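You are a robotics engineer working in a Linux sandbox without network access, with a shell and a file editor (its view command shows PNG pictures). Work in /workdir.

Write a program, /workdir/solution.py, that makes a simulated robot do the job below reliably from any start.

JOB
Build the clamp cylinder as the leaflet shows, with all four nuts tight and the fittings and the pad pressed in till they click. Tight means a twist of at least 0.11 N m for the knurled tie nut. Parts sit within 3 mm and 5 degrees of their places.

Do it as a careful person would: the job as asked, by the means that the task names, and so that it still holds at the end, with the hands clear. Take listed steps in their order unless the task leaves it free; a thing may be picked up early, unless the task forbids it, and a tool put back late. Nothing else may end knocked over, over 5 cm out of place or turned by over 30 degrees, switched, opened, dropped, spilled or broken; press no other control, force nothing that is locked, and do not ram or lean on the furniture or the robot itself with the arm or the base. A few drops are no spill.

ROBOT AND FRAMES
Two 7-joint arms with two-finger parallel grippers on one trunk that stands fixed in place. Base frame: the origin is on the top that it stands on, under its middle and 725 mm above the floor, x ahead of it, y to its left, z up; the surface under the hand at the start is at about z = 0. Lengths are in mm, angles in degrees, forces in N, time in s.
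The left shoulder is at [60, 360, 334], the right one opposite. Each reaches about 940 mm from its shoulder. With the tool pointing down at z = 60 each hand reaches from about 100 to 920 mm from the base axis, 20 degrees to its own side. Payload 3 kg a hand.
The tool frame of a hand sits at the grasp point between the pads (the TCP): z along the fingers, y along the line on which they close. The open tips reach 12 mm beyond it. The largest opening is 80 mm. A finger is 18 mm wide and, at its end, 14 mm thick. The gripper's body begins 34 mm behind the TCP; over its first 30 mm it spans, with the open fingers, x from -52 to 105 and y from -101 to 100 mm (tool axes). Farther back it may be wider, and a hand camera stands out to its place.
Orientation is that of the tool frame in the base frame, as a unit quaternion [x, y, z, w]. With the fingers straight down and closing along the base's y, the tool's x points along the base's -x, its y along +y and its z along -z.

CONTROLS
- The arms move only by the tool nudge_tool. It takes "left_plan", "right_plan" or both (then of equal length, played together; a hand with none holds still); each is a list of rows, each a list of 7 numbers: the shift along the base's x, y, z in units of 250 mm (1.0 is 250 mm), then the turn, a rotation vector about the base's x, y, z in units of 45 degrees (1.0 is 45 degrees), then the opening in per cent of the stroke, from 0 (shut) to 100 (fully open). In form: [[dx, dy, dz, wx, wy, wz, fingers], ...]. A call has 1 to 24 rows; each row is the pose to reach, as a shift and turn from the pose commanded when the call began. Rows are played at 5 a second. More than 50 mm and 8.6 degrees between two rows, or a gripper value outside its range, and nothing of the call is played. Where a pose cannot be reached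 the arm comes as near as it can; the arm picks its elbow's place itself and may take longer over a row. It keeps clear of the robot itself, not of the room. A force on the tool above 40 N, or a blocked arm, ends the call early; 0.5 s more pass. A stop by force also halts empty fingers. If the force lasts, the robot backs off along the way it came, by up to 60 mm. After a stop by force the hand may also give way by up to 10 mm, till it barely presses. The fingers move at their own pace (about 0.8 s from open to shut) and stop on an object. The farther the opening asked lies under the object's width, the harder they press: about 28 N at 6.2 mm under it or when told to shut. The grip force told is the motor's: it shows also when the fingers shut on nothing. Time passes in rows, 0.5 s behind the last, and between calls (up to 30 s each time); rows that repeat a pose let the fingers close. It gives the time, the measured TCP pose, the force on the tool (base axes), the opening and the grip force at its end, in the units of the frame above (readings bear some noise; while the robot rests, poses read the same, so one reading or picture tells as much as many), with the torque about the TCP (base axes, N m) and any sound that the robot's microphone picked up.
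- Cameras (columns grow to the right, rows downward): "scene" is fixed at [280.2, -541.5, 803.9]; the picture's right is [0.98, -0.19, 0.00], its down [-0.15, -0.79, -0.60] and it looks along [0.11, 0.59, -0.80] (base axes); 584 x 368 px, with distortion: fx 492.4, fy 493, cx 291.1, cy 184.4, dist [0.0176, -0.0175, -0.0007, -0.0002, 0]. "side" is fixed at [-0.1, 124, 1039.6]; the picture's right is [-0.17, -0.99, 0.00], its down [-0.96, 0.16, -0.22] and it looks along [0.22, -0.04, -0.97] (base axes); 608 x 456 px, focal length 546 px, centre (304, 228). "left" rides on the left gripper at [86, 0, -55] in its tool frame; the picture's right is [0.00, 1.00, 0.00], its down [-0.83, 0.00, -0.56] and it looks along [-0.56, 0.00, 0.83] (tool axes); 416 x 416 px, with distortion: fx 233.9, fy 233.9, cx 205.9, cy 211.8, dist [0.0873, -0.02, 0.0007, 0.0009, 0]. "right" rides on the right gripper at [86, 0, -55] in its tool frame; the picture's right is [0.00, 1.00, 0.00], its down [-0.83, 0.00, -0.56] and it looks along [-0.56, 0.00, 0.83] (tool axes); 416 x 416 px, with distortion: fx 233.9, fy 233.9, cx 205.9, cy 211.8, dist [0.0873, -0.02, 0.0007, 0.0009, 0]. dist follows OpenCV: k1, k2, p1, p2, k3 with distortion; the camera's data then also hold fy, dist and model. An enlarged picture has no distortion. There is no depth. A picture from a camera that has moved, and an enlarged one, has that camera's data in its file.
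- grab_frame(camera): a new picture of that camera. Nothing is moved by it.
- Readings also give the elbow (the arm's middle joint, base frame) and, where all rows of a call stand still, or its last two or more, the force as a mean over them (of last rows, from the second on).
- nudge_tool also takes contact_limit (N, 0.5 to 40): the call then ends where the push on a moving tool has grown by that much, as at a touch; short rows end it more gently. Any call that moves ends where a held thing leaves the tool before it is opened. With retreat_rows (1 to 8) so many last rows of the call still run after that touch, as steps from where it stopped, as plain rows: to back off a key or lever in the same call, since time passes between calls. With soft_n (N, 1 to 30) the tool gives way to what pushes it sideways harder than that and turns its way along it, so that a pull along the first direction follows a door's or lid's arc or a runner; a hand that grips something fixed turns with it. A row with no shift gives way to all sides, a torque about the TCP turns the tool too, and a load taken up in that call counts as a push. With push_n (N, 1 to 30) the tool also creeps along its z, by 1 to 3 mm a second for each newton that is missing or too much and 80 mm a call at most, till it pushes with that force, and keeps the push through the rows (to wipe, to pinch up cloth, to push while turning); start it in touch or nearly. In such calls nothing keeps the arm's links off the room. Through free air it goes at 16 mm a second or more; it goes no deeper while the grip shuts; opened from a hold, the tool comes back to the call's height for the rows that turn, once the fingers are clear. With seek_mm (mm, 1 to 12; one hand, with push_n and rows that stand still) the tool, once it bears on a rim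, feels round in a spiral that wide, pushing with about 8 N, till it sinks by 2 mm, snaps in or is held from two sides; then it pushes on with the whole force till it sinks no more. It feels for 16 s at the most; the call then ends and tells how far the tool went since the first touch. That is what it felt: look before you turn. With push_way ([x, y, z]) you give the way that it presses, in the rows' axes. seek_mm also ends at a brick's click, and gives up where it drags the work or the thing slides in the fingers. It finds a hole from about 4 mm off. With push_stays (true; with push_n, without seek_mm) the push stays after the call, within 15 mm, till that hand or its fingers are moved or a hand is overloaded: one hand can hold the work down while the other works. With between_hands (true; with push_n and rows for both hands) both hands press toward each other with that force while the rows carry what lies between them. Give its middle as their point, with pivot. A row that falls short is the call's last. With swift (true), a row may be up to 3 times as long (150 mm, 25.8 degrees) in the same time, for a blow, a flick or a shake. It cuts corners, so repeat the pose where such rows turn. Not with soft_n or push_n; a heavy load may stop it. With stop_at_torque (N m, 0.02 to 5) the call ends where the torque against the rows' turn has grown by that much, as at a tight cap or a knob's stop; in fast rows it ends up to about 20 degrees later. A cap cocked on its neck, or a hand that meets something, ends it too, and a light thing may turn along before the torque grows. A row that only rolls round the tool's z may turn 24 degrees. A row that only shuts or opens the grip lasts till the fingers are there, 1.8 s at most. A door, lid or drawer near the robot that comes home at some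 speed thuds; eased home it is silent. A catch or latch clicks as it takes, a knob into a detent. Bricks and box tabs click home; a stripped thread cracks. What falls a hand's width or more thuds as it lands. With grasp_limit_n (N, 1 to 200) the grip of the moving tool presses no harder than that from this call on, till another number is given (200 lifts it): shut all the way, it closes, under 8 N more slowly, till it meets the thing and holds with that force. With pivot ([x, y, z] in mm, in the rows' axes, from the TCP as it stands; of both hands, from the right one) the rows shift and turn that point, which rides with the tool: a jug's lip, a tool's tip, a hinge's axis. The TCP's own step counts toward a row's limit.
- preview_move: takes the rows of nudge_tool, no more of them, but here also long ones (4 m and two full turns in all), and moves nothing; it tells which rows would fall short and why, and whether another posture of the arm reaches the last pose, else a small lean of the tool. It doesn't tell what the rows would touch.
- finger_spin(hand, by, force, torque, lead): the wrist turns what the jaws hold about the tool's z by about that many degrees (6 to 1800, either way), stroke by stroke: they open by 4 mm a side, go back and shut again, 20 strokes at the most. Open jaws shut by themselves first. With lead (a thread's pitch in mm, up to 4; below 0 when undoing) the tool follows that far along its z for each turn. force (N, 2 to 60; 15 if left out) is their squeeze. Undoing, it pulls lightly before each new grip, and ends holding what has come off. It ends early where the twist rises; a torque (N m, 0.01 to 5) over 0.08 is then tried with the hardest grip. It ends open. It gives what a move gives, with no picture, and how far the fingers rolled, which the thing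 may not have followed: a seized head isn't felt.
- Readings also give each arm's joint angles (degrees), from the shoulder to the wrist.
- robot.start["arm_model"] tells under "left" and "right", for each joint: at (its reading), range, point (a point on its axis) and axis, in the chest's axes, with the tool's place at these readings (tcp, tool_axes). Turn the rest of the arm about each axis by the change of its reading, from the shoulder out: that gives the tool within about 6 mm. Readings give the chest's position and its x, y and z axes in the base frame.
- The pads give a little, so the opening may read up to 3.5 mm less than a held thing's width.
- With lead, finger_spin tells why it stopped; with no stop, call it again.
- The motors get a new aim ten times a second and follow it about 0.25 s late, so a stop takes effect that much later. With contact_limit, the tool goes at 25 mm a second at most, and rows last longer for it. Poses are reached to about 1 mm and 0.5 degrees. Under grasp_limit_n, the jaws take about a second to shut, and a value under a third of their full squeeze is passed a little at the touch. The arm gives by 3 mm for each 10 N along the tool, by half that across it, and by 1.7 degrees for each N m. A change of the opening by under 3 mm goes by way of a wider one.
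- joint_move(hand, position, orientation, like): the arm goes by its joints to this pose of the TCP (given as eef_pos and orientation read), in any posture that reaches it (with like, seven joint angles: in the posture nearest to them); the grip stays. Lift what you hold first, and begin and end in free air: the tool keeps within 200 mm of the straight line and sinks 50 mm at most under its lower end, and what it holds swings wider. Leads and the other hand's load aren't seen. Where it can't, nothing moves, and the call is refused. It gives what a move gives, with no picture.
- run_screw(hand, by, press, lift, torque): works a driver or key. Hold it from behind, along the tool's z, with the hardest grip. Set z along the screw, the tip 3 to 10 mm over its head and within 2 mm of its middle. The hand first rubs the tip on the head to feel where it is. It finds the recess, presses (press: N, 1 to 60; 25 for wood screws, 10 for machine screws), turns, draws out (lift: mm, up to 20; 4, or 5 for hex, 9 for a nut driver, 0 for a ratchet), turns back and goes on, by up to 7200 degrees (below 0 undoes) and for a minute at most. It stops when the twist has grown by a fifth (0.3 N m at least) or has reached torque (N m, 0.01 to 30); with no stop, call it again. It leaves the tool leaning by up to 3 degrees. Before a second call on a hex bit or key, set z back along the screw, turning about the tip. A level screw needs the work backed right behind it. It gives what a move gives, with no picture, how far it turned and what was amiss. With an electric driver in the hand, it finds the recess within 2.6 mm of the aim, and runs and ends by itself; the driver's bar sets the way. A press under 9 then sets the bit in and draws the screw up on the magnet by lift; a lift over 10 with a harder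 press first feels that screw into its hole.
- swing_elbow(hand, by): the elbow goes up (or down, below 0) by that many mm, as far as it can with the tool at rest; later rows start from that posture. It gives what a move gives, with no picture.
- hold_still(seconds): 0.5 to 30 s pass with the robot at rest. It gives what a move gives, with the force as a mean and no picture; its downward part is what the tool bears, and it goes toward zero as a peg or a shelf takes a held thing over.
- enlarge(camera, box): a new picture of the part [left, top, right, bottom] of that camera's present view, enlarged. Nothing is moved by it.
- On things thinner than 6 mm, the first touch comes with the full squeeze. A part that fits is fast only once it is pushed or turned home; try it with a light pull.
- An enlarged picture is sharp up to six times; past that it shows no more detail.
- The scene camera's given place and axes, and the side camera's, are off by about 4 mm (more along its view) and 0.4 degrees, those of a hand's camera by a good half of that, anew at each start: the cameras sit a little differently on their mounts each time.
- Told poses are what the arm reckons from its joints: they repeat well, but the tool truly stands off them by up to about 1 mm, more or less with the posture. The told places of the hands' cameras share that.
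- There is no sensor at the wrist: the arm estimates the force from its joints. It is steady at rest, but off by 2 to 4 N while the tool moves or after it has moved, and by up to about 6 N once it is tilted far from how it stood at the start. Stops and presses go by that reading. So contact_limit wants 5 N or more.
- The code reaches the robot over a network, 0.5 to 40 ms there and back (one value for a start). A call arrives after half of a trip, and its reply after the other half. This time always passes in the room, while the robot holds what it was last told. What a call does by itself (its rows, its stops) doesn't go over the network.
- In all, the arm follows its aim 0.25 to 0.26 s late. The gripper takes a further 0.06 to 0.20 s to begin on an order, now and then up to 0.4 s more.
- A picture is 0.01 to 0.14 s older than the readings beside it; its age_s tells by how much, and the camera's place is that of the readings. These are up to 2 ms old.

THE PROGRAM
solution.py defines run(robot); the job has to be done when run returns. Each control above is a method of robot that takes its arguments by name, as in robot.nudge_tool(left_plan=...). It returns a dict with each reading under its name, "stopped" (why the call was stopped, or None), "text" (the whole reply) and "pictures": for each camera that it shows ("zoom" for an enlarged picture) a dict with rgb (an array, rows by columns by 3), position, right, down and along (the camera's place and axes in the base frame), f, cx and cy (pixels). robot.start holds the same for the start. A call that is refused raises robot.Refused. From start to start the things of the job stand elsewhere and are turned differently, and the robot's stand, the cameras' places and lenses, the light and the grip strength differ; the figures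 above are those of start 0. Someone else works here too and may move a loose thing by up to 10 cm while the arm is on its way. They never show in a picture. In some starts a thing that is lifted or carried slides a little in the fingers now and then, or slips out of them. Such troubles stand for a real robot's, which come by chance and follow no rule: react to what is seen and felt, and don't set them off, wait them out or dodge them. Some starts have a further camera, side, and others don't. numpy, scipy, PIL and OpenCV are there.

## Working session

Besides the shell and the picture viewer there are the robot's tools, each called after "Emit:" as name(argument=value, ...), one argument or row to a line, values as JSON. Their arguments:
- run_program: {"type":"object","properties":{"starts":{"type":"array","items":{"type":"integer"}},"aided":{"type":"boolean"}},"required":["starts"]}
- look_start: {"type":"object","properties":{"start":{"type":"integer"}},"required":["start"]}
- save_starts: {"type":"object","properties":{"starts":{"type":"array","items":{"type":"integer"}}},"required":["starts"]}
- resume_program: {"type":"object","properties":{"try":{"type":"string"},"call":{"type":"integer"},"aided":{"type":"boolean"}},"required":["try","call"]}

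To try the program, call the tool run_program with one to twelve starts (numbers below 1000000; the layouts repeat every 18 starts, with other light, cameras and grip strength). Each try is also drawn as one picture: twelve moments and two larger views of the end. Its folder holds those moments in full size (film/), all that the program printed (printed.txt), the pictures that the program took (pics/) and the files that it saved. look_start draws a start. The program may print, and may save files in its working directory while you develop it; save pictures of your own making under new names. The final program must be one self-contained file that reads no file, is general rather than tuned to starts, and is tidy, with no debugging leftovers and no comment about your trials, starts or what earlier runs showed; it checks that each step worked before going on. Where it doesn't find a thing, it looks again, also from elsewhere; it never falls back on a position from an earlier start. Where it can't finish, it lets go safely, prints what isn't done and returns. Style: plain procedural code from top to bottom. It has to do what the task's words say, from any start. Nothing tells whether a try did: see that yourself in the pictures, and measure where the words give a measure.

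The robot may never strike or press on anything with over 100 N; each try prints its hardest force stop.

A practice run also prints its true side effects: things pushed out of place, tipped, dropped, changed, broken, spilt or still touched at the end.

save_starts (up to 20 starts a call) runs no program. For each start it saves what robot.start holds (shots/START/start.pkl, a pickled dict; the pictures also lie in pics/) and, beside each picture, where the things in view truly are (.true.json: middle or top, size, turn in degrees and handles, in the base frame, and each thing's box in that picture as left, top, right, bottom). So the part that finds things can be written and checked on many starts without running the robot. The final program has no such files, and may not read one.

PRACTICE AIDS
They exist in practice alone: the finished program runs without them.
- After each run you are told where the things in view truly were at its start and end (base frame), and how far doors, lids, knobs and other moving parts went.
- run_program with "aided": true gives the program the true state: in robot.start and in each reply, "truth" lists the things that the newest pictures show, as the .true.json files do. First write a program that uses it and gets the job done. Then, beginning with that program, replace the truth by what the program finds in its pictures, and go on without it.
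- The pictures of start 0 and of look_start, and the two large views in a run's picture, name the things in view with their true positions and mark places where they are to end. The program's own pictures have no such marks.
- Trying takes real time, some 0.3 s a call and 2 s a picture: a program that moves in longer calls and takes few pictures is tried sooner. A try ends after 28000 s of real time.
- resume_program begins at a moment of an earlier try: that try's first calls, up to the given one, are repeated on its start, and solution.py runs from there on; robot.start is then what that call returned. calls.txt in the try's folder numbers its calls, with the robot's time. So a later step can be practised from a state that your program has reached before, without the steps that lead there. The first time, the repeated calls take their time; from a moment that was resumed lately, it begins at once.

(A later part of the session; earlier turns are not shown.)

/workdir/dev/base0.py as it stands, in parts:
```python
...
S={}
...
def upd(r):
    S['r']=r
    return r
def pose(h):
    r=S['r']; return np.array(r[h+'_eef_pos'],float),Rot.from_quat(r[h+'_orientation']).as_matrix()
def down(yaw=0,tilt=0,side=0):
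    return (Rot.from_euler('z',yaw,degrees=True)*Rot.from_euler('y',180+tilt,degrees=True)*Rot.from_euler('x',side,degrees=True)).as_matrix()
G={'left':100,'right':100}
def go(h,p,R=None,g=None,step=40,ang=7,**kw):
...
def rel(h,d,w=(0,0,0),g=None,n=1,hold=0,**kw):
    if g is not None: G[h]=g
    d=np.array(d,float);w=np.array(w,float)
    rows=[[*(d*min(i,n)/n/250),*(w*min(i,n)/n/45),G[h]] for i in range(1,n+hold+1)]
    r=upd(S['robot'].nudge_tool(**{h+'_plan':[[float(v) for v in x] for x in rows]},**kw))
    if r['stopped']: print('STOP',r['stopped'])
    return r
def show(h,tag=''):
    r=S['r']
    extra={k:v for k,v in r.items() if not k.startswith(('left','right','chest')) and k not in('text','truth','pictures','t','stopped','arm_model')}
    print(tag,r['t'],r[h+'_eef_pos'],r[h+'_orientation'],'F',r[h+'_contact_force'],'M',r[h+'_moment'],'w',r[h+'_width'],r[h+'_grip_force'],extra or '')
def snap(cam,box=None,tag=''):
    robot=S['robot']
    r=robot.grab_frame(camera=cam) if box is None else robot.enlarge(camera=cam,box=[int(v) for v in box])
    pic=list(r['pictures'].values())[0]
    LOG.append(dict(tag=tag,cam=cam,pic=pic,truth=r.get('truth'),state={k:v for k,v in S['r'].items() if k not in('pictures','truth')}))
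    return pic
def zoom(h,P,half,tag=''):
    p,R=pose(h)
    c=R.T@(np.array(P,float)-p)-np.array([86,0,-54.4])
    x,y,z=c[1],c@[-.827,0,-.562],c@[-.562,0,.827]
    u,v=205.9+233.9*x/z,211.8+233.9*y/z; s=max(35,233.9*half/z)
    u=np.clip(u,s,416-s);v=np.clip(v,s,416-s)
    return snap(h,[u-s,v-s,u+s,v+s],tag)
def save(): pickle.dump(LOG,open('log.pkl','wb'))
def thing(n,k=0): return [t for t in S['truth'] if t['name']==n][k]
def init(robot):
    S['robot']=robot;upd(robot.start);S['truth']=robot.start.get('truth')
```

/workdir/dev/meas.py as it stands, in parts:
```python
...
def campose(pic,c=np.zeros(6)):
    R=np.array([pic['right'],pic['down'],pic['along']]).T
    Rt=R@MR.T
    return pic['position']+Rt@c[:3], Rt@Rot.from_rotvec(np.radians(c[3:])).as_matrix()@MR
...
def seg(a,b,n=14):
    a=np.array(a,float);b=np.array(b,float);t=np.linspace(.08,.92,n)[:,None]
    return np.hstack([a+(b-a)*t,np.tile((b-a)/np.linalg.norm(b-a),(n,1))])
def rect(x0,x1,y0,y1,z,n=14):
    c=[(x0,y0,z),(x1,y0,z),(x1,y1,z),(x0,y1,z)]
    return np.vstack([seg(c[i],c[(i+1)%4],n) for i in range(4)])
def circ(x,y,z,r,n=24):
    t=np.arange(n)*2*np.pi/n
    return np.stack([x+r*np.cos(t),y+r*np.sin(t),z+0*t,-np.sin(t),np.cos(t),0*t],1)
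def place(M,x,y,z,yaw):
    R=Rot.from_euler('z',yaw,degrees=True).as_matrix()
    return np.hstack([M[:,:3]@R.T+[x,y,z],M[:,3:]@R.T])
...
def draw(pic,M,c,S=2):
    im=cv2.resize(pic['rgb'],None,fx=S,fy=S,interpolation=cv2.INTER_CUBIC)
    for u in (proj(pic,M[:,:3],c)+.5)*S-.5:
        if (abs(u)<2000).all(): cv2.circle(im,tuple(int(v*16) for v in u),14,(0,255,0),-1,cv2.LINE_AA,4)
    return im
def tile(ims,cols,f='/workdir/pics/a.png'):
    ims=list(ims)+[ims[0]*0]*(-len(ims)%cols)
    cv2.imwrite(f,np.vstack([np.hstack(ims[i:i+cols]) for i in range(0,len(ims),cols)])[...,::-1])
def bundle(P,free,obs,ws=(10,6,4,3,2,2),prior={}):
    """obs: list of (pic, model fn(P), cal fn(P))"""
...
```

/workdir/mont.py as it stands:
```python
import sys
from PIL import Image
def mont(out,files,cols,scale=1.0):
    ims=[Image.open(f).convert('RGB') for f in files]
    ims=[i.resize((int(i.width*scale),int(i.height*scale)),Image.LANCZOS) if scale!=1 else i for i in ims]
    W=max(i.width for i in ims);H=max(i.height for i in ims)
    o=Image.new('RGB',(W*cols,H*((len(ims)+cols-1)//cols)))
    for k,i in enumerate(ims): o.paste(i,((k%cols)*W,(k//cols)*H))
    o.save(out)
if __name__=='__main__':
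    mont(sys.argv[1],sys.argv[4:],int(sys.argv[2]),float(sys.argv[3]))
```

View /workdir/pics/a.png

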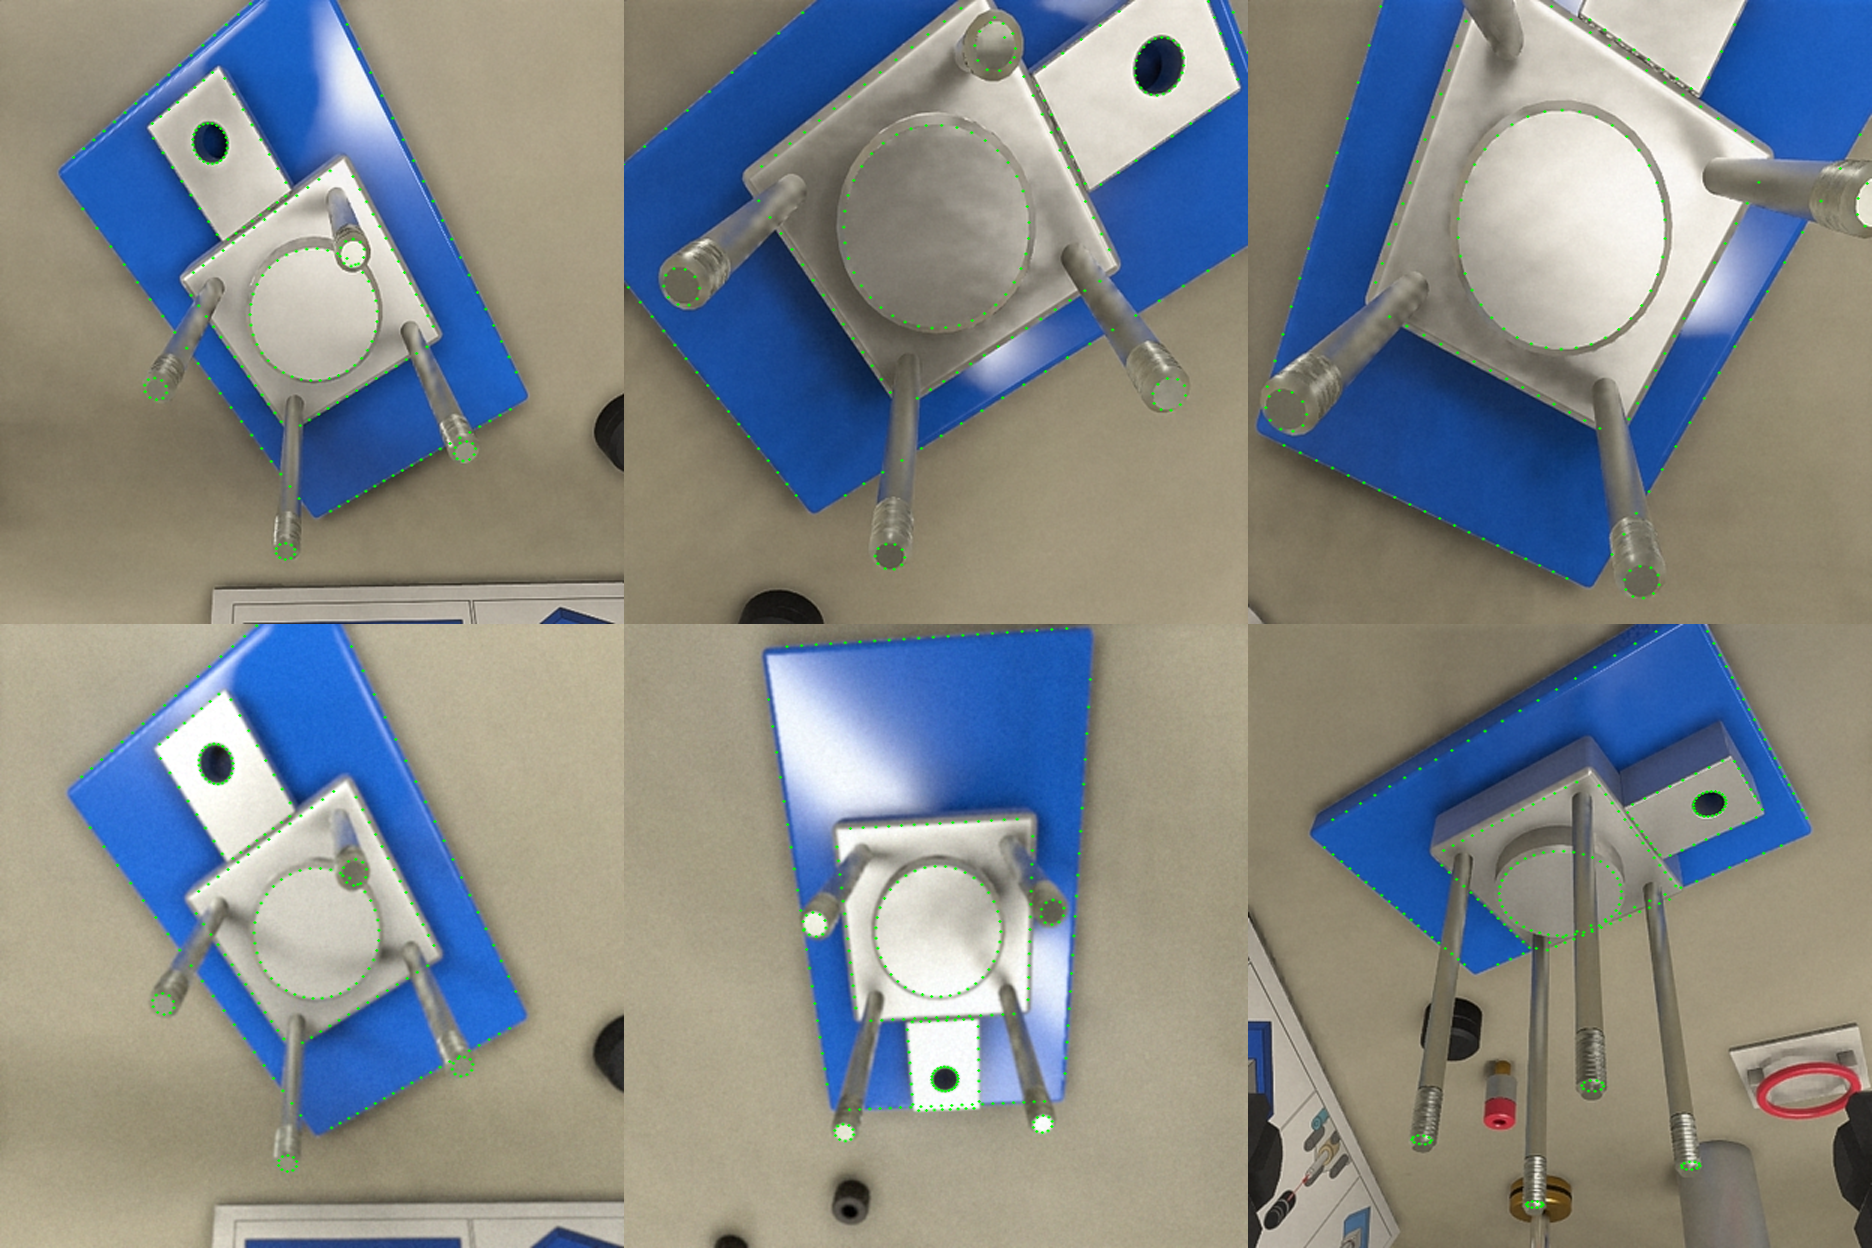

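```bash
cd /workdir; cat >> dev/base0.py <<'E'
def jm(h,p,R,like=None):
    kw={} if like is None else {'like':[float(v) for v in like]}
    t=S['r']['t']
    try: r=upd(S['robot'].joint_move(hand=h,position=[float(v) for v in p],orientation=[float(v) for v in Rot.from_matrix(R).as_quat()],**kw))
    except S['robot'].Refused as e:
        print('REFUSED',e);return None
    print('jm',np.round(p,1),r[h+'_eef_pos'],r[h+'_joint angles'],round(r['t']-t,1),r['stopped'])
    return r
def prev(h,poses):
    p0,R0=pose(h)
    rows=[[*((np.array(p)-p0)/250),*(Rot.from_matrix(R@R0.T).as_rotvec(degrees=True)/45),G[h]] for p,R in poses]
    t=time.time();r=S['robot'].preview_move(**{h+'_plan':[[float(v) for v in x] for x in rows]})
    print('PREV',round(time.time()-t,2),{k:v for k,v in r.items() if k not in('truth','pictures')})
def vpose(c,yaw,tilt,dist,off,side=0):
    R=down(yaw,tilt,side)
    a=np.radians(34.2-off)
    ray=R@np.array([-np.sin(a),0,np.cos(a)])
    return np.array(c)-ray*dist-R@np.array([86,0,-54.4]),R
def view(h,c,yaw,tilt,dist,hf,tag,off=0,side=0):
    p,R=vpose(c,yaw,tilt,dist,off,side)
    q,_=pose(h)
    if q[2]<150: go(h,[q[0],q[1],160])
    go(h,[p[0],p[1],max(p[2],160)],R)
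    if p[2]<160: go(h,p,R)
    rel(h,[0,0,0]);
    zoom(h,c,hf,tag)
    print(tag,S['r'][h+'_joint angles'],np.round(pose(h)[0]-p,1))
def fingers(h):
    for g,boxes in ((100,([45,275,125,355],[290,275,370,355])),(0,([166,275,246,355],))):
        rel(h,[0,0,0],g=g);rel(h,[0,0,0]);show(h)
        for b in boxes: snap(h,b,'finger')
    rel(h,[0,0,0],g=100)
E
cat dev/base0.py - > solution.py <<'E'
def run(robot):
    init(robot)
    prev('left',[([300,400,200],down(0)),([237,374,150],down(0)),([237,374,50],down(0))])
    prev('left',[([300,600,200],down(60)),([58,650,150],down(90)),([58,517,15],down(90))])
    prev('right',[([400,0,200],down(60)),([237,374,150],down(90)),([237,374,50],down(90))])
    jm('left',[150,720,300],down(75),[-75,-20,0,140,0,60,0])
    prev('right',[([400,0,200],down(60)),([237,374,150],down(90)),([237,374,50],down(90))])
    prev('right',[([400,0,200],down(60)),([237,374,150],down(150)),([237,374,50],down(150))])
    f=thing('cylinder foot')['centre'][:2]
    view('right',f+[50],90,-25,260,110,'foot',15)
    view('right',f+[50],20,15,260,110,'foot',10)
    view('right',f+[50],60,0,260,110,'foot',15,20)
    view('right',f+[50],60,0,260,110,'foot',15,-20)
    view('right',f+[50],160,-25,260,110,'foot',15)
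    view('right',f+[110],100,-30,160,45,'foot',5)
    view('right',f+[30],105,-30,200,60,'foot',5)
    c=thing('cylinder head')['centre']
    view('right',c,170,-30,170,60,'head',5);view('right',c,20,-10,200,60,'head',15)
    c=thing('barrel gasket')['centre']
    view('right',c,112,-30,150,45,'gasket',5)
    c=thing('cylinder barrel')['centre']
    view('right',c,130,0,200,45,'barrel',22);view('right',c,140,-25,170,45,'barrel',8)
    c=thing('piston')['centre']
    view('right',c,100,-10,220,65,'piston',20);view('right',c[:2]+[10],75,-30,170,30,'piston',8);view('right',c[:2]+[90],75,-30,140,20,'piston',8)
    go('right',[300,100,300],down(0,10));snap('right',[0,0,416,416],'leaflet')
    go('right',[450,-100,300],down(70,0));snap('right',[0,0,416,416],'leaflet')
    go('right',[400,-100,300],down(160,-20));snap('right',[0,0,416,416],'post')
    go('right',[400,200,200],down(170,-30));snap('right',[0,0,416,416],'post')
    jm('right',[150,-720,300],down(-75),[-75,-20,0,140,0,60,0])
    jm('left',*vpose(f+[50],-90,-25,260,15),[20,0,0,140,0,50,-60])
    view('left',f+[50],-90,-25,260,110,'foot',15)
    view('left',f+[50],-20,15,260,110,'foot',10)
    view('left',f+[50],-60,0,260,110,'foot',15,20)
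    view('left',f+[50],-160,-25,260,110,'foot',15)
    save()
E
```

```text
(no output)
```

Emit:
run_program(
  starts=[0],
  aided=true,
)

```text
start 0: the program ran to its end; ended at 86 s after 83 calls; force stops 0; side effects: none; picture: runs/005_start0/film.png
truly, at the start (base frame, mm): cylinder foot middle [328.0, 106.0, 60.0], turned 33.0 degrees; barrel gasket middle [209.0, 270.0, 14.0], turned -68.0 degrees; cylinder barrel middle [237.0, 374.0, 30.0], turned 56.0 degrees; piston middle [342.0, 418.0, 50.0], turned -70.0 degrees; buffer ring middle [174.0, 27.0, 5.0], turned -60.0 degrees; cylinder head middle [260.0, -141.0, 10.0], turned 5.0 degrees; rod bush middle [189.0, -208.0, 11.0], turned 134.0 degrees; knurled tie nut middle [348.0, -183.0, 7.0], turned 98.0 degrees; knurled tie nut middle [154.0, 115.0, 7.0], turned -101.0 degrees; knurled tie nut middle [209.0, 80.0, 7.0], turned -123.0 degrees; knurled tie nut middle [364.0, -246.0, 7.0], turned 89.0 degrees; red air fitting middle [357.0, 268.0, 16.0], turned -72.0 degrees; blue air fitting middle [342.0, -48.0, 16.0], turned -55.0 degrees; pressure pad middle [377.0, 224.0, 9.0], turned -92.0 degrees; cylinder leaflet middle [542.0, 274.0, 133.0], turned -89.0 degrees; fitting block middle [395.0, -100.0, 10.0], turned -90.0 degrees
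truly, at the end (base frame, mm): cylinder foot middle [328.0, 106.0, 60.0], turned 33.0 degrees; barrel gasket middle [209.0, 270.0, 14.0], turned -68.0 degrees; cylinder barrel middle [237.0, 374.0, 30.0], turned 56.0 degrees; piston middle [342.0, 418.0, 50.0], turned -70.0 degrees; buffer ring middle [174.0, 27.0, 5.0], turned -60.0 degrees; cylinder head middle [260.0, -141.0, 10.0], turned 5.0 degrees; rod bush middle [189.0, -208.0, 11.0], turned 134.0 degrees; knurled tie nut middle [348.0, -183.0, 7.0], turned 98.0 degrees; knurled tie nut middle [154.0, 115.0, 7.0], turned -101.0 degrees; knurled tie nut middle [209.0, 80.0, 7.0], turned -123.0 degrees; knurled tie nut middle [364.0, -246.0, 7.0], turned 89.0 degrees; red air fitting middle [357.0, 268.0, 16.0], turned -72.0 degrees; blue air fitting middle [342.0, -48.0, 16.0], turned -55.0 degrees; pressure pad middle [377.0, 224.0, 9.0], turned -92.0 degrees; cylinder leaflet middle [561.0, 262.0, 133.0], turned -84.0 degrees; fitting block middle [395.0, -100.0, 10.0], turned -90.0 degrees
2, 719.9, 299.7] [-73.4, -29.3, -2.7, 152.8, -1.4, 56.7, -0.2] 2.5 None
PREV 0.82 {'stopped': None, 'text': 'right hand would fall short: row 2, 3 (row 2: the arm would meet the other arm; short by 57.0 mm and 4.0 degrees; no clear posture reaches the last pose from here)', 'right hand would fall short': 'row 2, 3 (row 2: the arm would meet the other arm; short by 57.0 mm and 4.0 degrees; no clear posture reaches the last pose from here)'}
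PREV 0.97 {'stopped': None, 'text': 'right hand would fall short: row 2, 3 (row 2: the arm would meet the other arm; short by 62.0 mm and 13.0 degrees; no clear posture reaches the last pose from here; it does with the tool turned by [8.0, 13.0, 0.0] degrees about the base axes)', 'right hand would fall short': 'row 2, 3 (row 2: the arm would meet the other arm; short by 62.0 mm and 13.0 degrees; no clear posture reaches the last pose from here; it does with the tool turned by [8.0, 13.0, 0.0] degrees about the base axes)'}
foot [48.9, -8.6, 7.4, 151.8, 44.5, 21.0, -73.4] [ 0.  -0.5 -0.3]
foot [43.1, 15.0, 13.3, 112.8, 6.1, 64.6, 33.2] [ 0.  -0.5  0.7]
foot [54.5, 9.5, 18.2, 122.8, -27.4, 56.1, 29.7] [-0.5  0.7 -0.2]
foot [34.0, 8.9, 14.3, 123.4, 21.7, 54.2, -25.7] [-0.2 -0.3  0.4]
foot [27.1, 15.4, 19.5, 116.0, 20.2, 61.2, -125.1] [ 0.2 -0.1 -0.8]
foot [31.7, 3.6, 26.0, 142.8, 59.9, 21.4, -97.0] [ 0.6  0.5 -0.1]
foot [28.7, 11.0, 25.3, 143.0, 68.3, 19.9, -115.9] [ 0.4 -0.9 -0.4]
head [18.5, 4.7, 14.6, 154.6, 25.8, 46.6, -158.9] [-0.3  0.1 -0.3]
head [-5.6, -80.3, 87.2, 172.7, 88.8, 71.2, -19.2] [ 0.4  0.2 -0.2]
gasket [-57.0, -46.4, 128.2, 116.6, 96.8, 44.9, -105.6] [ 0.  -0.2 -0.4]
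barrel [-51.2, -40.6, 120.3, 116.7, 83.7, 46.7, -95.6] [   9.5 -152.1  -10.6]
barrel [-87.9, -26.9, 161.2, 114.1, 57.5, 31.1, -89.4] [-35.9 -82.1  36.7]
piston [-87.9, -26.9, 161.2, 114.1, 57.5, 31.1, -89.4] [-116.  -150.3  -51.7]
piston [-87.9, -26.9, 161.2, 114.1, 57.5, 31.1, -89.4] [-106.5 -108.2   59.8]
piston [-87.9, -26.9, 161.2, 114.1, 57.5, 31.1, -89.4] [-112.9 -132.2   -3.5]
jm [ 150 -720  300] [149.5, -719.8, 299.6] [-73.4, -29.4, -2.5, 152.9, -1.6, 56.4, 0.3] 4.1 None
jm [328.  186.3 223.4] [328.3, 186.2, 223.7] [28.8, -36.5, -2.4, 173.6, 36.2, 36.7, -91.4] 3.6 None
foot [28.8, -36.4, -2.6, 173.6, 36.1, 36.8, -91.9] [-0.3  0.1 -0.1]
foot [6.3, -12.1, 33.3, 143.6, 12.7, 61.6, 10.9] [ 0.5  0.2 -0.1]
foot [9.0, -12.5, 18.9, 146.9, 24.6, 58.8, -48.5] [-0.9 -0.2  0.1]
foot [14.7, -4.5, 11.7, 139.4, 20.6, 64.3, -145.9] [ 0.2  0.  -0. ]
```

```bash
cd /workdir; head -c 4500 runs/005_start0/printed.txt; python3 mont.py pics/a.png 6 0.72 $(ls runs/005_start0/pics/*.png | grep -v /000_)
```

```text
PREV 0.5 {'stopped': None, 'text': "left hand would fall short: row 1, 2, 3 (row 1: the arm would meet the robot's body; short by 18.0 mm and 0.0 degrees; no clear posture reaches the last pose from here; it does with the tool turned by [-21.0, 21.0, 0.0] degrees about the base axes)", 'left hand would fall short': "row 1, 2, 3 (row 1: the arm would meet the robot's body; short by 18.0 mm and 0.0 degrees; no clear posture reaches the last pose from here; it does with the tool turned by [-21.0, 21.0, 0.0] degrees about the base axes)"}
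PREV 0.7 {'stopped': None, 'text': 'left hand would fall short: row 3 (row 3: joint 4 at its end (1 is at the shoulder); short by 144.0 mm and 0.0 degrees; no clear posture reaches the last pose from here; it does with the tool turned by [-30.0, 0.0, 0.0] degrees about the base axes)', 'left hand would fall short': 'row 3 (row 3: joint 4 at its end (1 is at the shoulder); short by 144.0 mm and 0.0 degrees; no clear posture reaches the last pose from here; it does with the tool turned by [-30.0, 0.0, 0.0] degrees about the base axes)'}
PREV 0.8 {'stopped': None, 'text': 'right hand would fall short: row 2, 3 (row 2: the arm would meet the other arm; short by 34.0 mm and 3.0 degrees; no clear posture reaches the last pose from here)', 'right hand would fall short': 'row 2, 3 (row 2: the arm would meet the other arm; short by 34.0 mm and 3.0 degrees; no clear posture reaches the last pose from here)'}
jm [150 720 300] [149.2, 719.9, 299.7] [-73.4, -29.3, -2.7, 152.8, -1.4, 56.7, -0.2] 2.5 None
PREV 0.82 {'stopped': None, 'text': 'right hand would fall short: row 2, 3 (row 2: the arm would meet the other arm; short by 57.0 mm and 4.0 degrees; no clear posture reaches the last pose from here)', 'right hand would fall short': 'row 2, 3 (row 2: the arm would meet the other arm; short by 57.0 mm and 4.0 degrees; no clear posture reaches the last pose from here)'}
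PREV 0.97 {'stopped': None, 'text': 'right hand would fall short: row 2, 3 (row 2: the arm would meet the other arm; short by 62.0 mm and 13.0 degrees; no clear posture reaches the last pose from here; it does with the tool turned by [8.0, 13.0, 0.0] degrees about the base axes)', 'right hand would fall short': 'row 2, 3 (row 2: the arm would meet the other arm; short by 62.0 mm and 13.0 degrees; no clear posture reaches the last pose from here; it does with the tool turned by [8.0, 13.0, 0.0] degrees about the base axes)'}
foot [48.9, -8.6, 7.4, 151.8, 44.5, 21.0, -73.4] [ 0.  -0.5 -0.3]
foot [43.1, 15.0, 13.3, 112.8, 6.1, 64.6, 33.2] [ 0.  -0.5  0.7]
foot [54.5, 9.5, 18.2, 122.8, -27.4, 56.1, 29.7] [-0.5  0.7 -0.2]
foot [34.0, 8.9, 14.3, 123.4, 21.7, 54.2, -25.7] [-0.2 -0.3  0.4]
foot [27.1, 15.4, 19.5, 116.0, 20.2, 61.2, -125.1] [ 0.2 -0.1 -0.8]
foot [31.7, 3.6, 26.0, 142.8, 59.9, 21.4, -97.0] [ 0.6  0.5 -0.1]
foot [28.7, 11.0, 25.3, 143.0, 68.3, 19.9, -115.9] [ 0.4 -0.9 -0.4]
head [18.5, 4.7, 14.6, 154.6, 25.8, 46.6, -158.9] [-0.3  0.1 -0.3]
head [-5.6, -80.3, 87.2, 172.7, 88.8, 71.2, -19.2] [ 0.4  0.2 -0.2]
gasket [-57.0, -46.4, 128.2, 116.6, 96.8, 44.9, -105.6] [ 0.  -0.2 -0.4]
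barrel [-51.2, -40.6, 120.3, 116.7, 83.7, 46.7, -95.6] [   9.5 -152.1  -10.6]
barrel [-87.9, -26.9, 161.2, 114.1, 57.5, 31.1, -89.4] [-35.9 -82.1  36.7]
piston [-87.9, -26.9, 161.2, 114.1, 57.5, 31.1, -89.4] [-116.  -150.3  -51.7]
piston [-87.9, -26.9, 161.2, 114.1, 57.5, 31.1, -89.4] [-106.5 -108.2   59.8]
piston [-87.9, -26.9, 161.2, 114.1, 57.5, 31.1, -89.4] [-112.9 -132.2   -3.5]
jm [ 150 -720  300] [149.5, -719.8, 299.6] [-73.4, -29.4, -2.5, 152.9, -1.6, 56.4, 0.3] 4.1 None
jm [328.  186.3 223.4] [328.3, 186.2, 223.7] [28.8, -36.5, -2.4, 173.6, 36.2, 36.7, -91.4] 3.6 None
foot [28.8, -36.4, -2.6, 173.6, 36.1, 36.8, -91.9] [-0.3  0.1 -0.1]
foot [6.3, -12.1, 33.3, 143.6, 12.7, 61.6, 10.9] [ 0.5  0.2 -0.1]
foot [9.0, -12.5, 18.9, 146.9, 24.6, 58.8, -48.5] [-0.9 -0.2  0.1]
foot [14.7, -4.5, 11.7, 139.4, 20.6, 64.3, -145.9] [ 0.2  0.  -0. ]
```

View /workdir/pics/a.png

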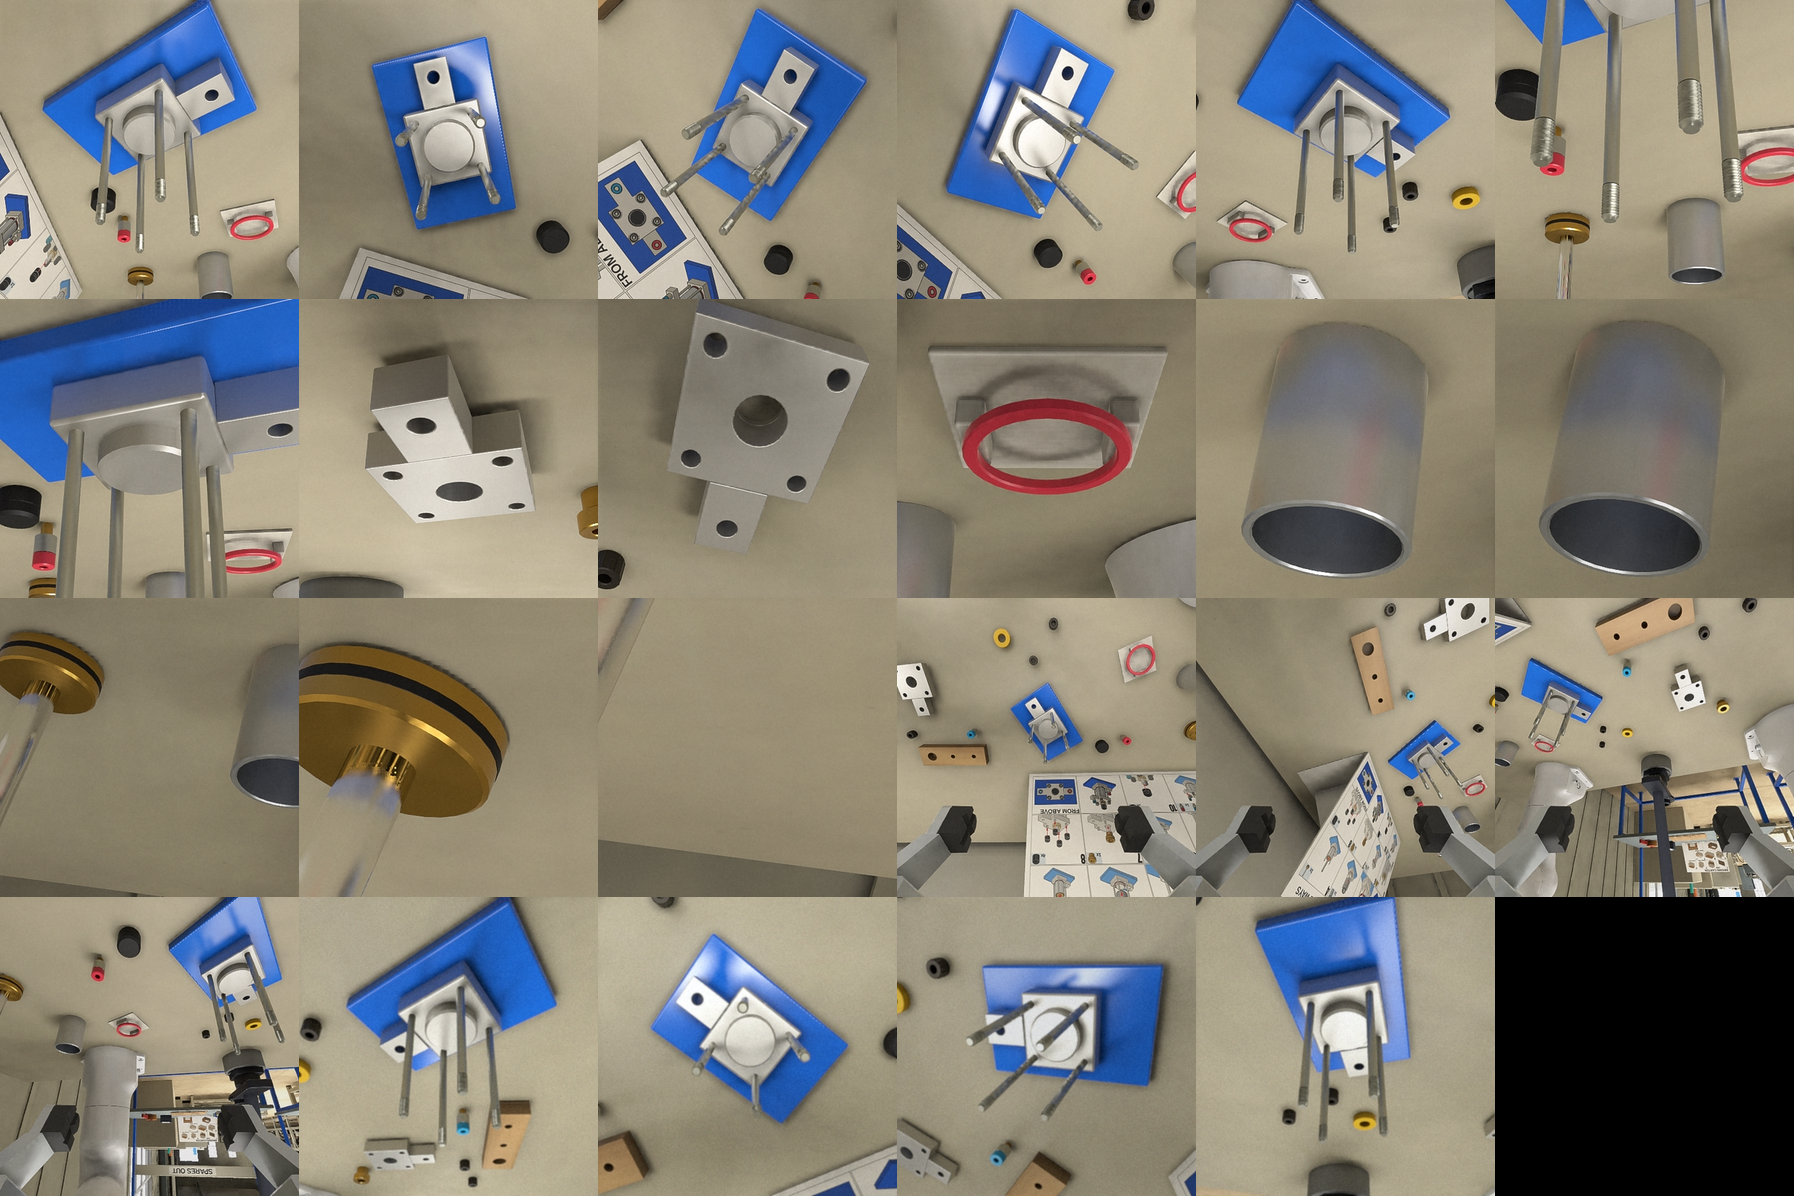

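```bash
cd /workdir/dev; cat >> meas.py <<'E'
def sil(pic,c,x,y,r,z0,z1,n=10):
    p,_=campose(pic,c);d=p[:2]-[x,y];D=np.linalg.norm(d);a=np.arctan2(d[1],d[0]);b=np.arccos(min(1,r/D))
    return np.vstack([seg((x+r*np.cos(a+s*b),y+r*np.sin(a+s*b),z0),(x+r*np.cos(a+s*b),y+r*np.sin(a+s*b),z1),n) for s in(1,-1)])
E
cat > m1.py <<'E'
from meas import *
L=sum([pickle.load(open(f'/workdir/runs/00{i}_start0/log.pkl','rb')) for i in (4,5)],[])
P=dict(px=69.5,py=44.5,pz=12,b=28.5,bz=32,lug=62,ly=12,lz=32,hx=50,hr=4.5,sr=18,sz=40,t=21.2,tz=119,tr=2,rr=3)
for h in 'RL':
    P.update({h+'x':328,h+'y':106,h+'z':0,h+'a':33});P.update({h+'c%d'%i:0 for i in range(6)})
P.update(Rc2=4,Lc2=0)
cal=lambda h:(lambda P:np.array([P[h+'c%d'%i] for i in range(6)]))
def foot(h,pic):
    def f(P):
        M=[rect(-P['px'],P['px'],-P['py'],P['py'],P['pz'],20),rect(-P['b'],P['b'],-P['b'],P['b'],P['bz']),rect(-P['lug'],-29,-P['ly'],P['ly'],P['lz'],8),circ(-P['hx'],0,P['lz'],P['hr']),circ(0,0,P['sz'],P['sr'],40)]
        M+=[circ(a*P['t'],b*P['t'],P['tz'],P['tr'],10) for a in(1,-1) for b in(1,-1)]
        M=place(np.vstack(M),P[h+'x'],P[h+'y'],P[h+'z'],P[h+'a'])
        return np.vstack([M]+[sil(pic,cal(h)(P),*M[len(M)-10*k-10:len(M)-10*k,:2].mean(0),P['rr'],35,105) for k in range(4)])
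    return f
obs=[(e['pic'],foot(e['cam'][0].upper(),e['pic']),cal(e['cam'][0].upper())) for e in L if 'foot' in e['tag']]
fr=[h+k for h in 'RL' for k in ['x','y','a','c0','c1','c2']]
P=bundle(P,fr,obs,(10,8))
fr+=[h+'c%d'%i for h in 'RL' for i in (3,4,5)]
P=bundle(P,fr+'Lz px py pz b bz lug ly lz hx hr sr sz t tz tr rr'.split(),obs,(6,5,4,3,2,2),prior={k:1 for k in fr[-6:]})
pickle.dump(P,open('P.pkl','wb'))
tile([draw(p,f(P),c(P),1.5) for p,f,c in [obs[i] for i in (10,13,14)]],3)
E
time python3 m1.py
```

```text
{'Rx': 328.47, 'Ry': 106.01, 'Ra': 32.74, 'Rc0': -0.11, 'Rc1': -0.14, 'Rc2': 3.0, 'Lx': 328.2, 'Ly': 107.1, 'La': 32.55, 'Lc0': 0.36, 'Lc1': -0.57, 'Lc2': -2.88} med res 0.98
{'Rx': 328.33, 'Ry': 106.07, 'Ra': 32.75, 'Rc0': -0.47, 'Rc1': 0.03, 'Rc2': 4.46, 'Lx': 327.99, 'Ly': 107.04, 'La': 32.53, 'Lc0': -0.11, 'Lc1': 0.52, 'Lc2': -0.69, 'Rc3': 0.04, 'Rc4': 0.03, 'Rc5': -0.07, 'Lc3': 0.22, 'Lc4': -0.01, 'Lc5': 0.26, 'Lz': 0.08, 'px': 69.28, 'py': 44.43, 'pz': 11.56, 'b': 27.82, 'bz': 30.17, 'lug': 61.64, 'ly': 11.73, 'lz': 29.82, 'hx': 49.95, 'hr': 4.48, 'sr': 18.11, 'sz': 40.01, 't': 20.96, 'tz': 118.99, 'tr': 2.02, 'rr': 2.77} med res 0.28
real	0m23.388s
user	0m28.265s
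sys	0m0.251s
```

View /workdir/pics/a.png

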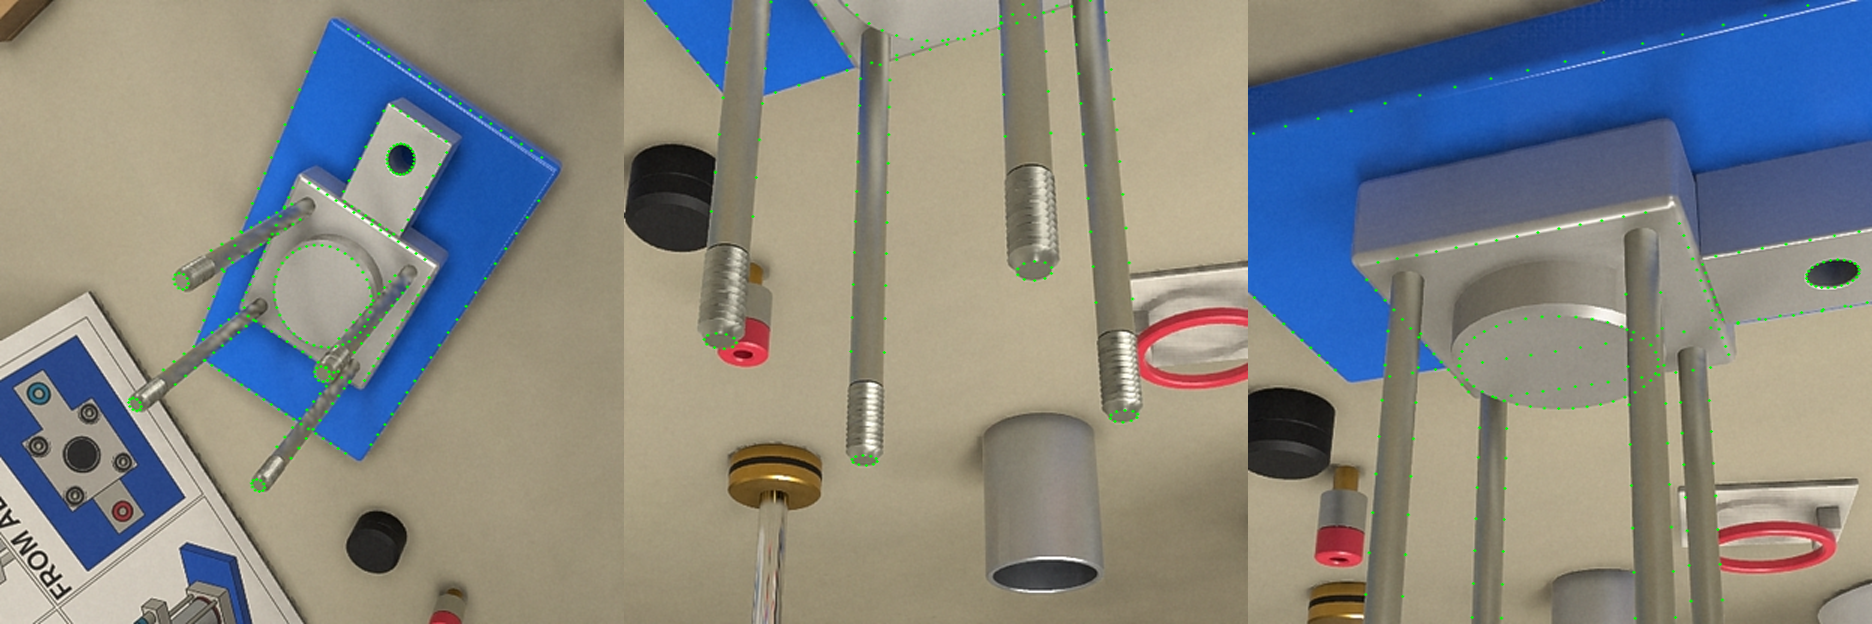

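```bash
cd /workdir/dev; cat > m2.py <<'E'
from meas import *
L=sum([pickle.load(open(f'/workdir/runs/00{i}_start0/log.pkl','rb')) for i in (3,4,5)],[])
PC=pickle.load(open('P.pkl','rb'))
C={h:np.array([PC[h[0].upper()+'c%d'%i] for i in range(6)]) for h in('left','right')}
def arc(pic,c,x,y,z,r,side,n=40):
    M=circ(x,y,z,r,n)
    if side==0: return M
    p,_=campose(pic,c);a=np.arctan2(p[1]-y,p[0]-x)+(np.pi if side<0 else 0)+np.linspace(-1.1,1.1,14)
    return np.stack([x+r*np.cos(a),y+r*np.sin(a),z+0*a,-np.sin(a),np.cos(a),0*a],1)
ims=[]
def part(es,xy,P,circles,sils,free,ws=(14,10),show=1):
    P=dict(P,x=xy[0],y=xy[1])
    v=lambda P,k:eval(k,{},P) if isinstance(k,str) else k
    def mk(e):
        pic,c=e['pic'],C[e['cam']]
        return (pic,lambda P:np.vstack([arc(pic,c,P['x'],P['y'],v(P,z),v(P,r),s) for r,z,s in circles]+[sil(pic,c,P['x'],P['y'],v(P,r),v(P,a),v(P,b)) for r,a,b in sils]),lambda P:c)
    obs=[mk(e) for e in es]
    print(es[0]['tag'])
    P=bundle(P,['x','y'],obs,ws)
    P=bundle(P,['x','y']+free.split(),obs,(7,5,4,3,3))
    for p,f,c in obs[:show]: ims.append(draw(p,f(P),c(P),1.1))
T=lambda *n:[e for e in L if e['tag'] in n]
part(T('bush','rod bush'),(189,-208),dict(R=12,rt=11.4,b=6.6,zf=13,r=8.7),[('rt',22,0),('b',22,0),('R','zf',1),('r',.5,1)],[('R',14,21),('r',1,8)],'R rt b zf r')
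part(T('knurled tie nut'),(348,-183),dict(R=7.5,rt=6.8,b=3.2,zb=.5),[('rt',14,-1),('b',13.4,0),('R','zb',1)],[('R',1,13)],'R rt b')
part(T('blue air fitting'),(342,-48),dict(R=7.5,rt=6.9,b=3,z1=22,z0=11,r=4,g=7.3),[('rt',31,0),('b',30.4,0),('R','z1',1),('g','z0',1),('r',.5,1)],[('R',23,30),('g',12,21),('r',1,6)],'R rt b z1 z0 r g')
part(T('red'),(357,268),dict(R=7.5,rt=6.9,b=3.6,z1=22,z0=11,r=4,g=7.3),[('rt',31,0),('b',31,0),('R','z1',1),('g','z0',1)],[('R',23,30),('g',12,21)],'R rt b z1 z0 g')
part(T('pad'),(377,224),dict(R=13,rt=11.5),[('rt',18,0),('R',.5,1)],[('R',1,16)],'R rt')
part(T('buffer'),(174,27),dict(R=14,rt=13.3,b=6.5),[('rt',10,-1),('b',9.3,1),('R',.7,1)],[('R',1,9)],'R rt b')
part(T('barrel')[-2:],(237,374),dict(R=23,rt=22.5,b=20),[('rt',60,-1),('b',59.5,0),('R',.5,1)],[('R',1,59)],'R rt b')
part([T('gasket')[-1],T('gasket')[0]],(209,270),dict(R=24.2,b=20.2),[('R',15.3,-1),('b',15.3,1),('R',12.7,1),('b',12.7,-1)],[],'R b')
part(T('piston')[-2:-1]+T('piston')[-3:-2]+T('finger 30')+T('foot')[13:14],(342,418),dict(R=19,h=14,r=5.5,a=5,b=9),[('R',.8,1),('R','h',-1),('R','a',1),('R','b',1)],[('r',20,95)],'R h r a b',show=3)
def head(P):
    M=[rect(-P['b'],P['b'],-P['b'],P['b'],P['z']),rect(29,P['lug'],-P['ly'],P['ly'],P['z'],8),circ(P['hx'],0,P['z'],P['hr']),circ(0,0,P['z'],P['sr'],40)]+[circ(a*P['t'],b*P['t'],P['z'],P['tr'],16) for a in(1,-1) for b in(1,-1)]
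    return place(np.vstack(M),P['x'],P['y'],0,P['a'])
obs=[(e['pic'],head,lambda P:C['right']) for e in T('head','cylinder head')]
P=dict(x=260-16.4,y=-142.4,a=5,b=29,z=20,lug=62,ly=12,hx=50,hr=4.5,sr=9.3,t=21,tr=3.7)
P=bundle(P,list(P),obs);ims.append(draw(obs[2][0],head(P),C['right'],1.1))
tile(ims,4)
E
time python3 m2.py
```

```text
rod bush
{'x': 189.43, 'y': -208.29} med res 3.24
{'x': 189.7, 'y': -208.61, 'R': 12.36, 'rt': 11.79, 'b': 6.88, 'zf': 12.63, 'r': 8.93} med res 0.26
knurled tie nut
{'x': 347.93, 'y': -182.06} med res 0.74
{'x': 348.0, 'y': -182.1, 'R': 7.77, 'rt': 6.62, 'b': 3.18} med res 0.43
blue air fitting
{'x': 340.53, 'y': -47.56} med res 0.94
{'x': 340.48, 'y': -47.54, 'R': 7.43, 'rt': 6.82, 'b': 2.83, 'z1': 22.15, 'z0': 10.2, 'r': 3.9, 'g': 7.37} med res 0.21
red
{'x': 357.11, 'y': 268.57} med res 0.8
{'x': 357.09, 'y': 268.58, 'R': 7.43, 'rt': 6.92, 'b': 3.5, 'z1': 21.99, 'z0': 9.98, 'g': 7.44} med res 0.23
pad
{'x': 376.64, 'y': 224.84} med res 1.05
{'x': 376.7, 'y': 224.93, 'R': 12.96, 'rt': 11.14} med res 0.29
buffer
{'x': 173.97, 'y': 27.52} med res 0.7
{'x': 173.98, 'y': 27.81, 'R': 13.84, 'rt': 13.67, 'b': 6.35} med res 0.21
barrel
{'x': 236.89, 'y': 373.34} med res 0.74
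{'x': 236.9, 'y': 373.48, 'R': 22.84, 'rt': 19.51, 'b': 20.14} med res 0.35
gasket
{'x': 208.64, 'y': 270.06} med res 1.78
{'x': 208.42, 'y': 270.52, 'R': 24.2, 'b': 20.9} med res 0.21
piston
{'x': 341.37, 'y': 417.93} med res 2.59
{'x': 341.57, 'y': 418.19, 'R': 19.6, 'h': 14.94, 'r': 5.86, 'a': 5.82, 'b': 8.94} med res 0.48
{'x': 243.38, 'y': -142.85, 'a': 5.12, 'b': 28.64, 'z': 19.33, 'lug': 61.53, 'ly': 11.75, 'hx': 49.87, 'hr': 4.51, 'sr': 9.69, 't': 20.94, 'tr': 3.75} med res 0.27
real	0m2.772s
user	0m3.329s
sys	0m0.232s
```

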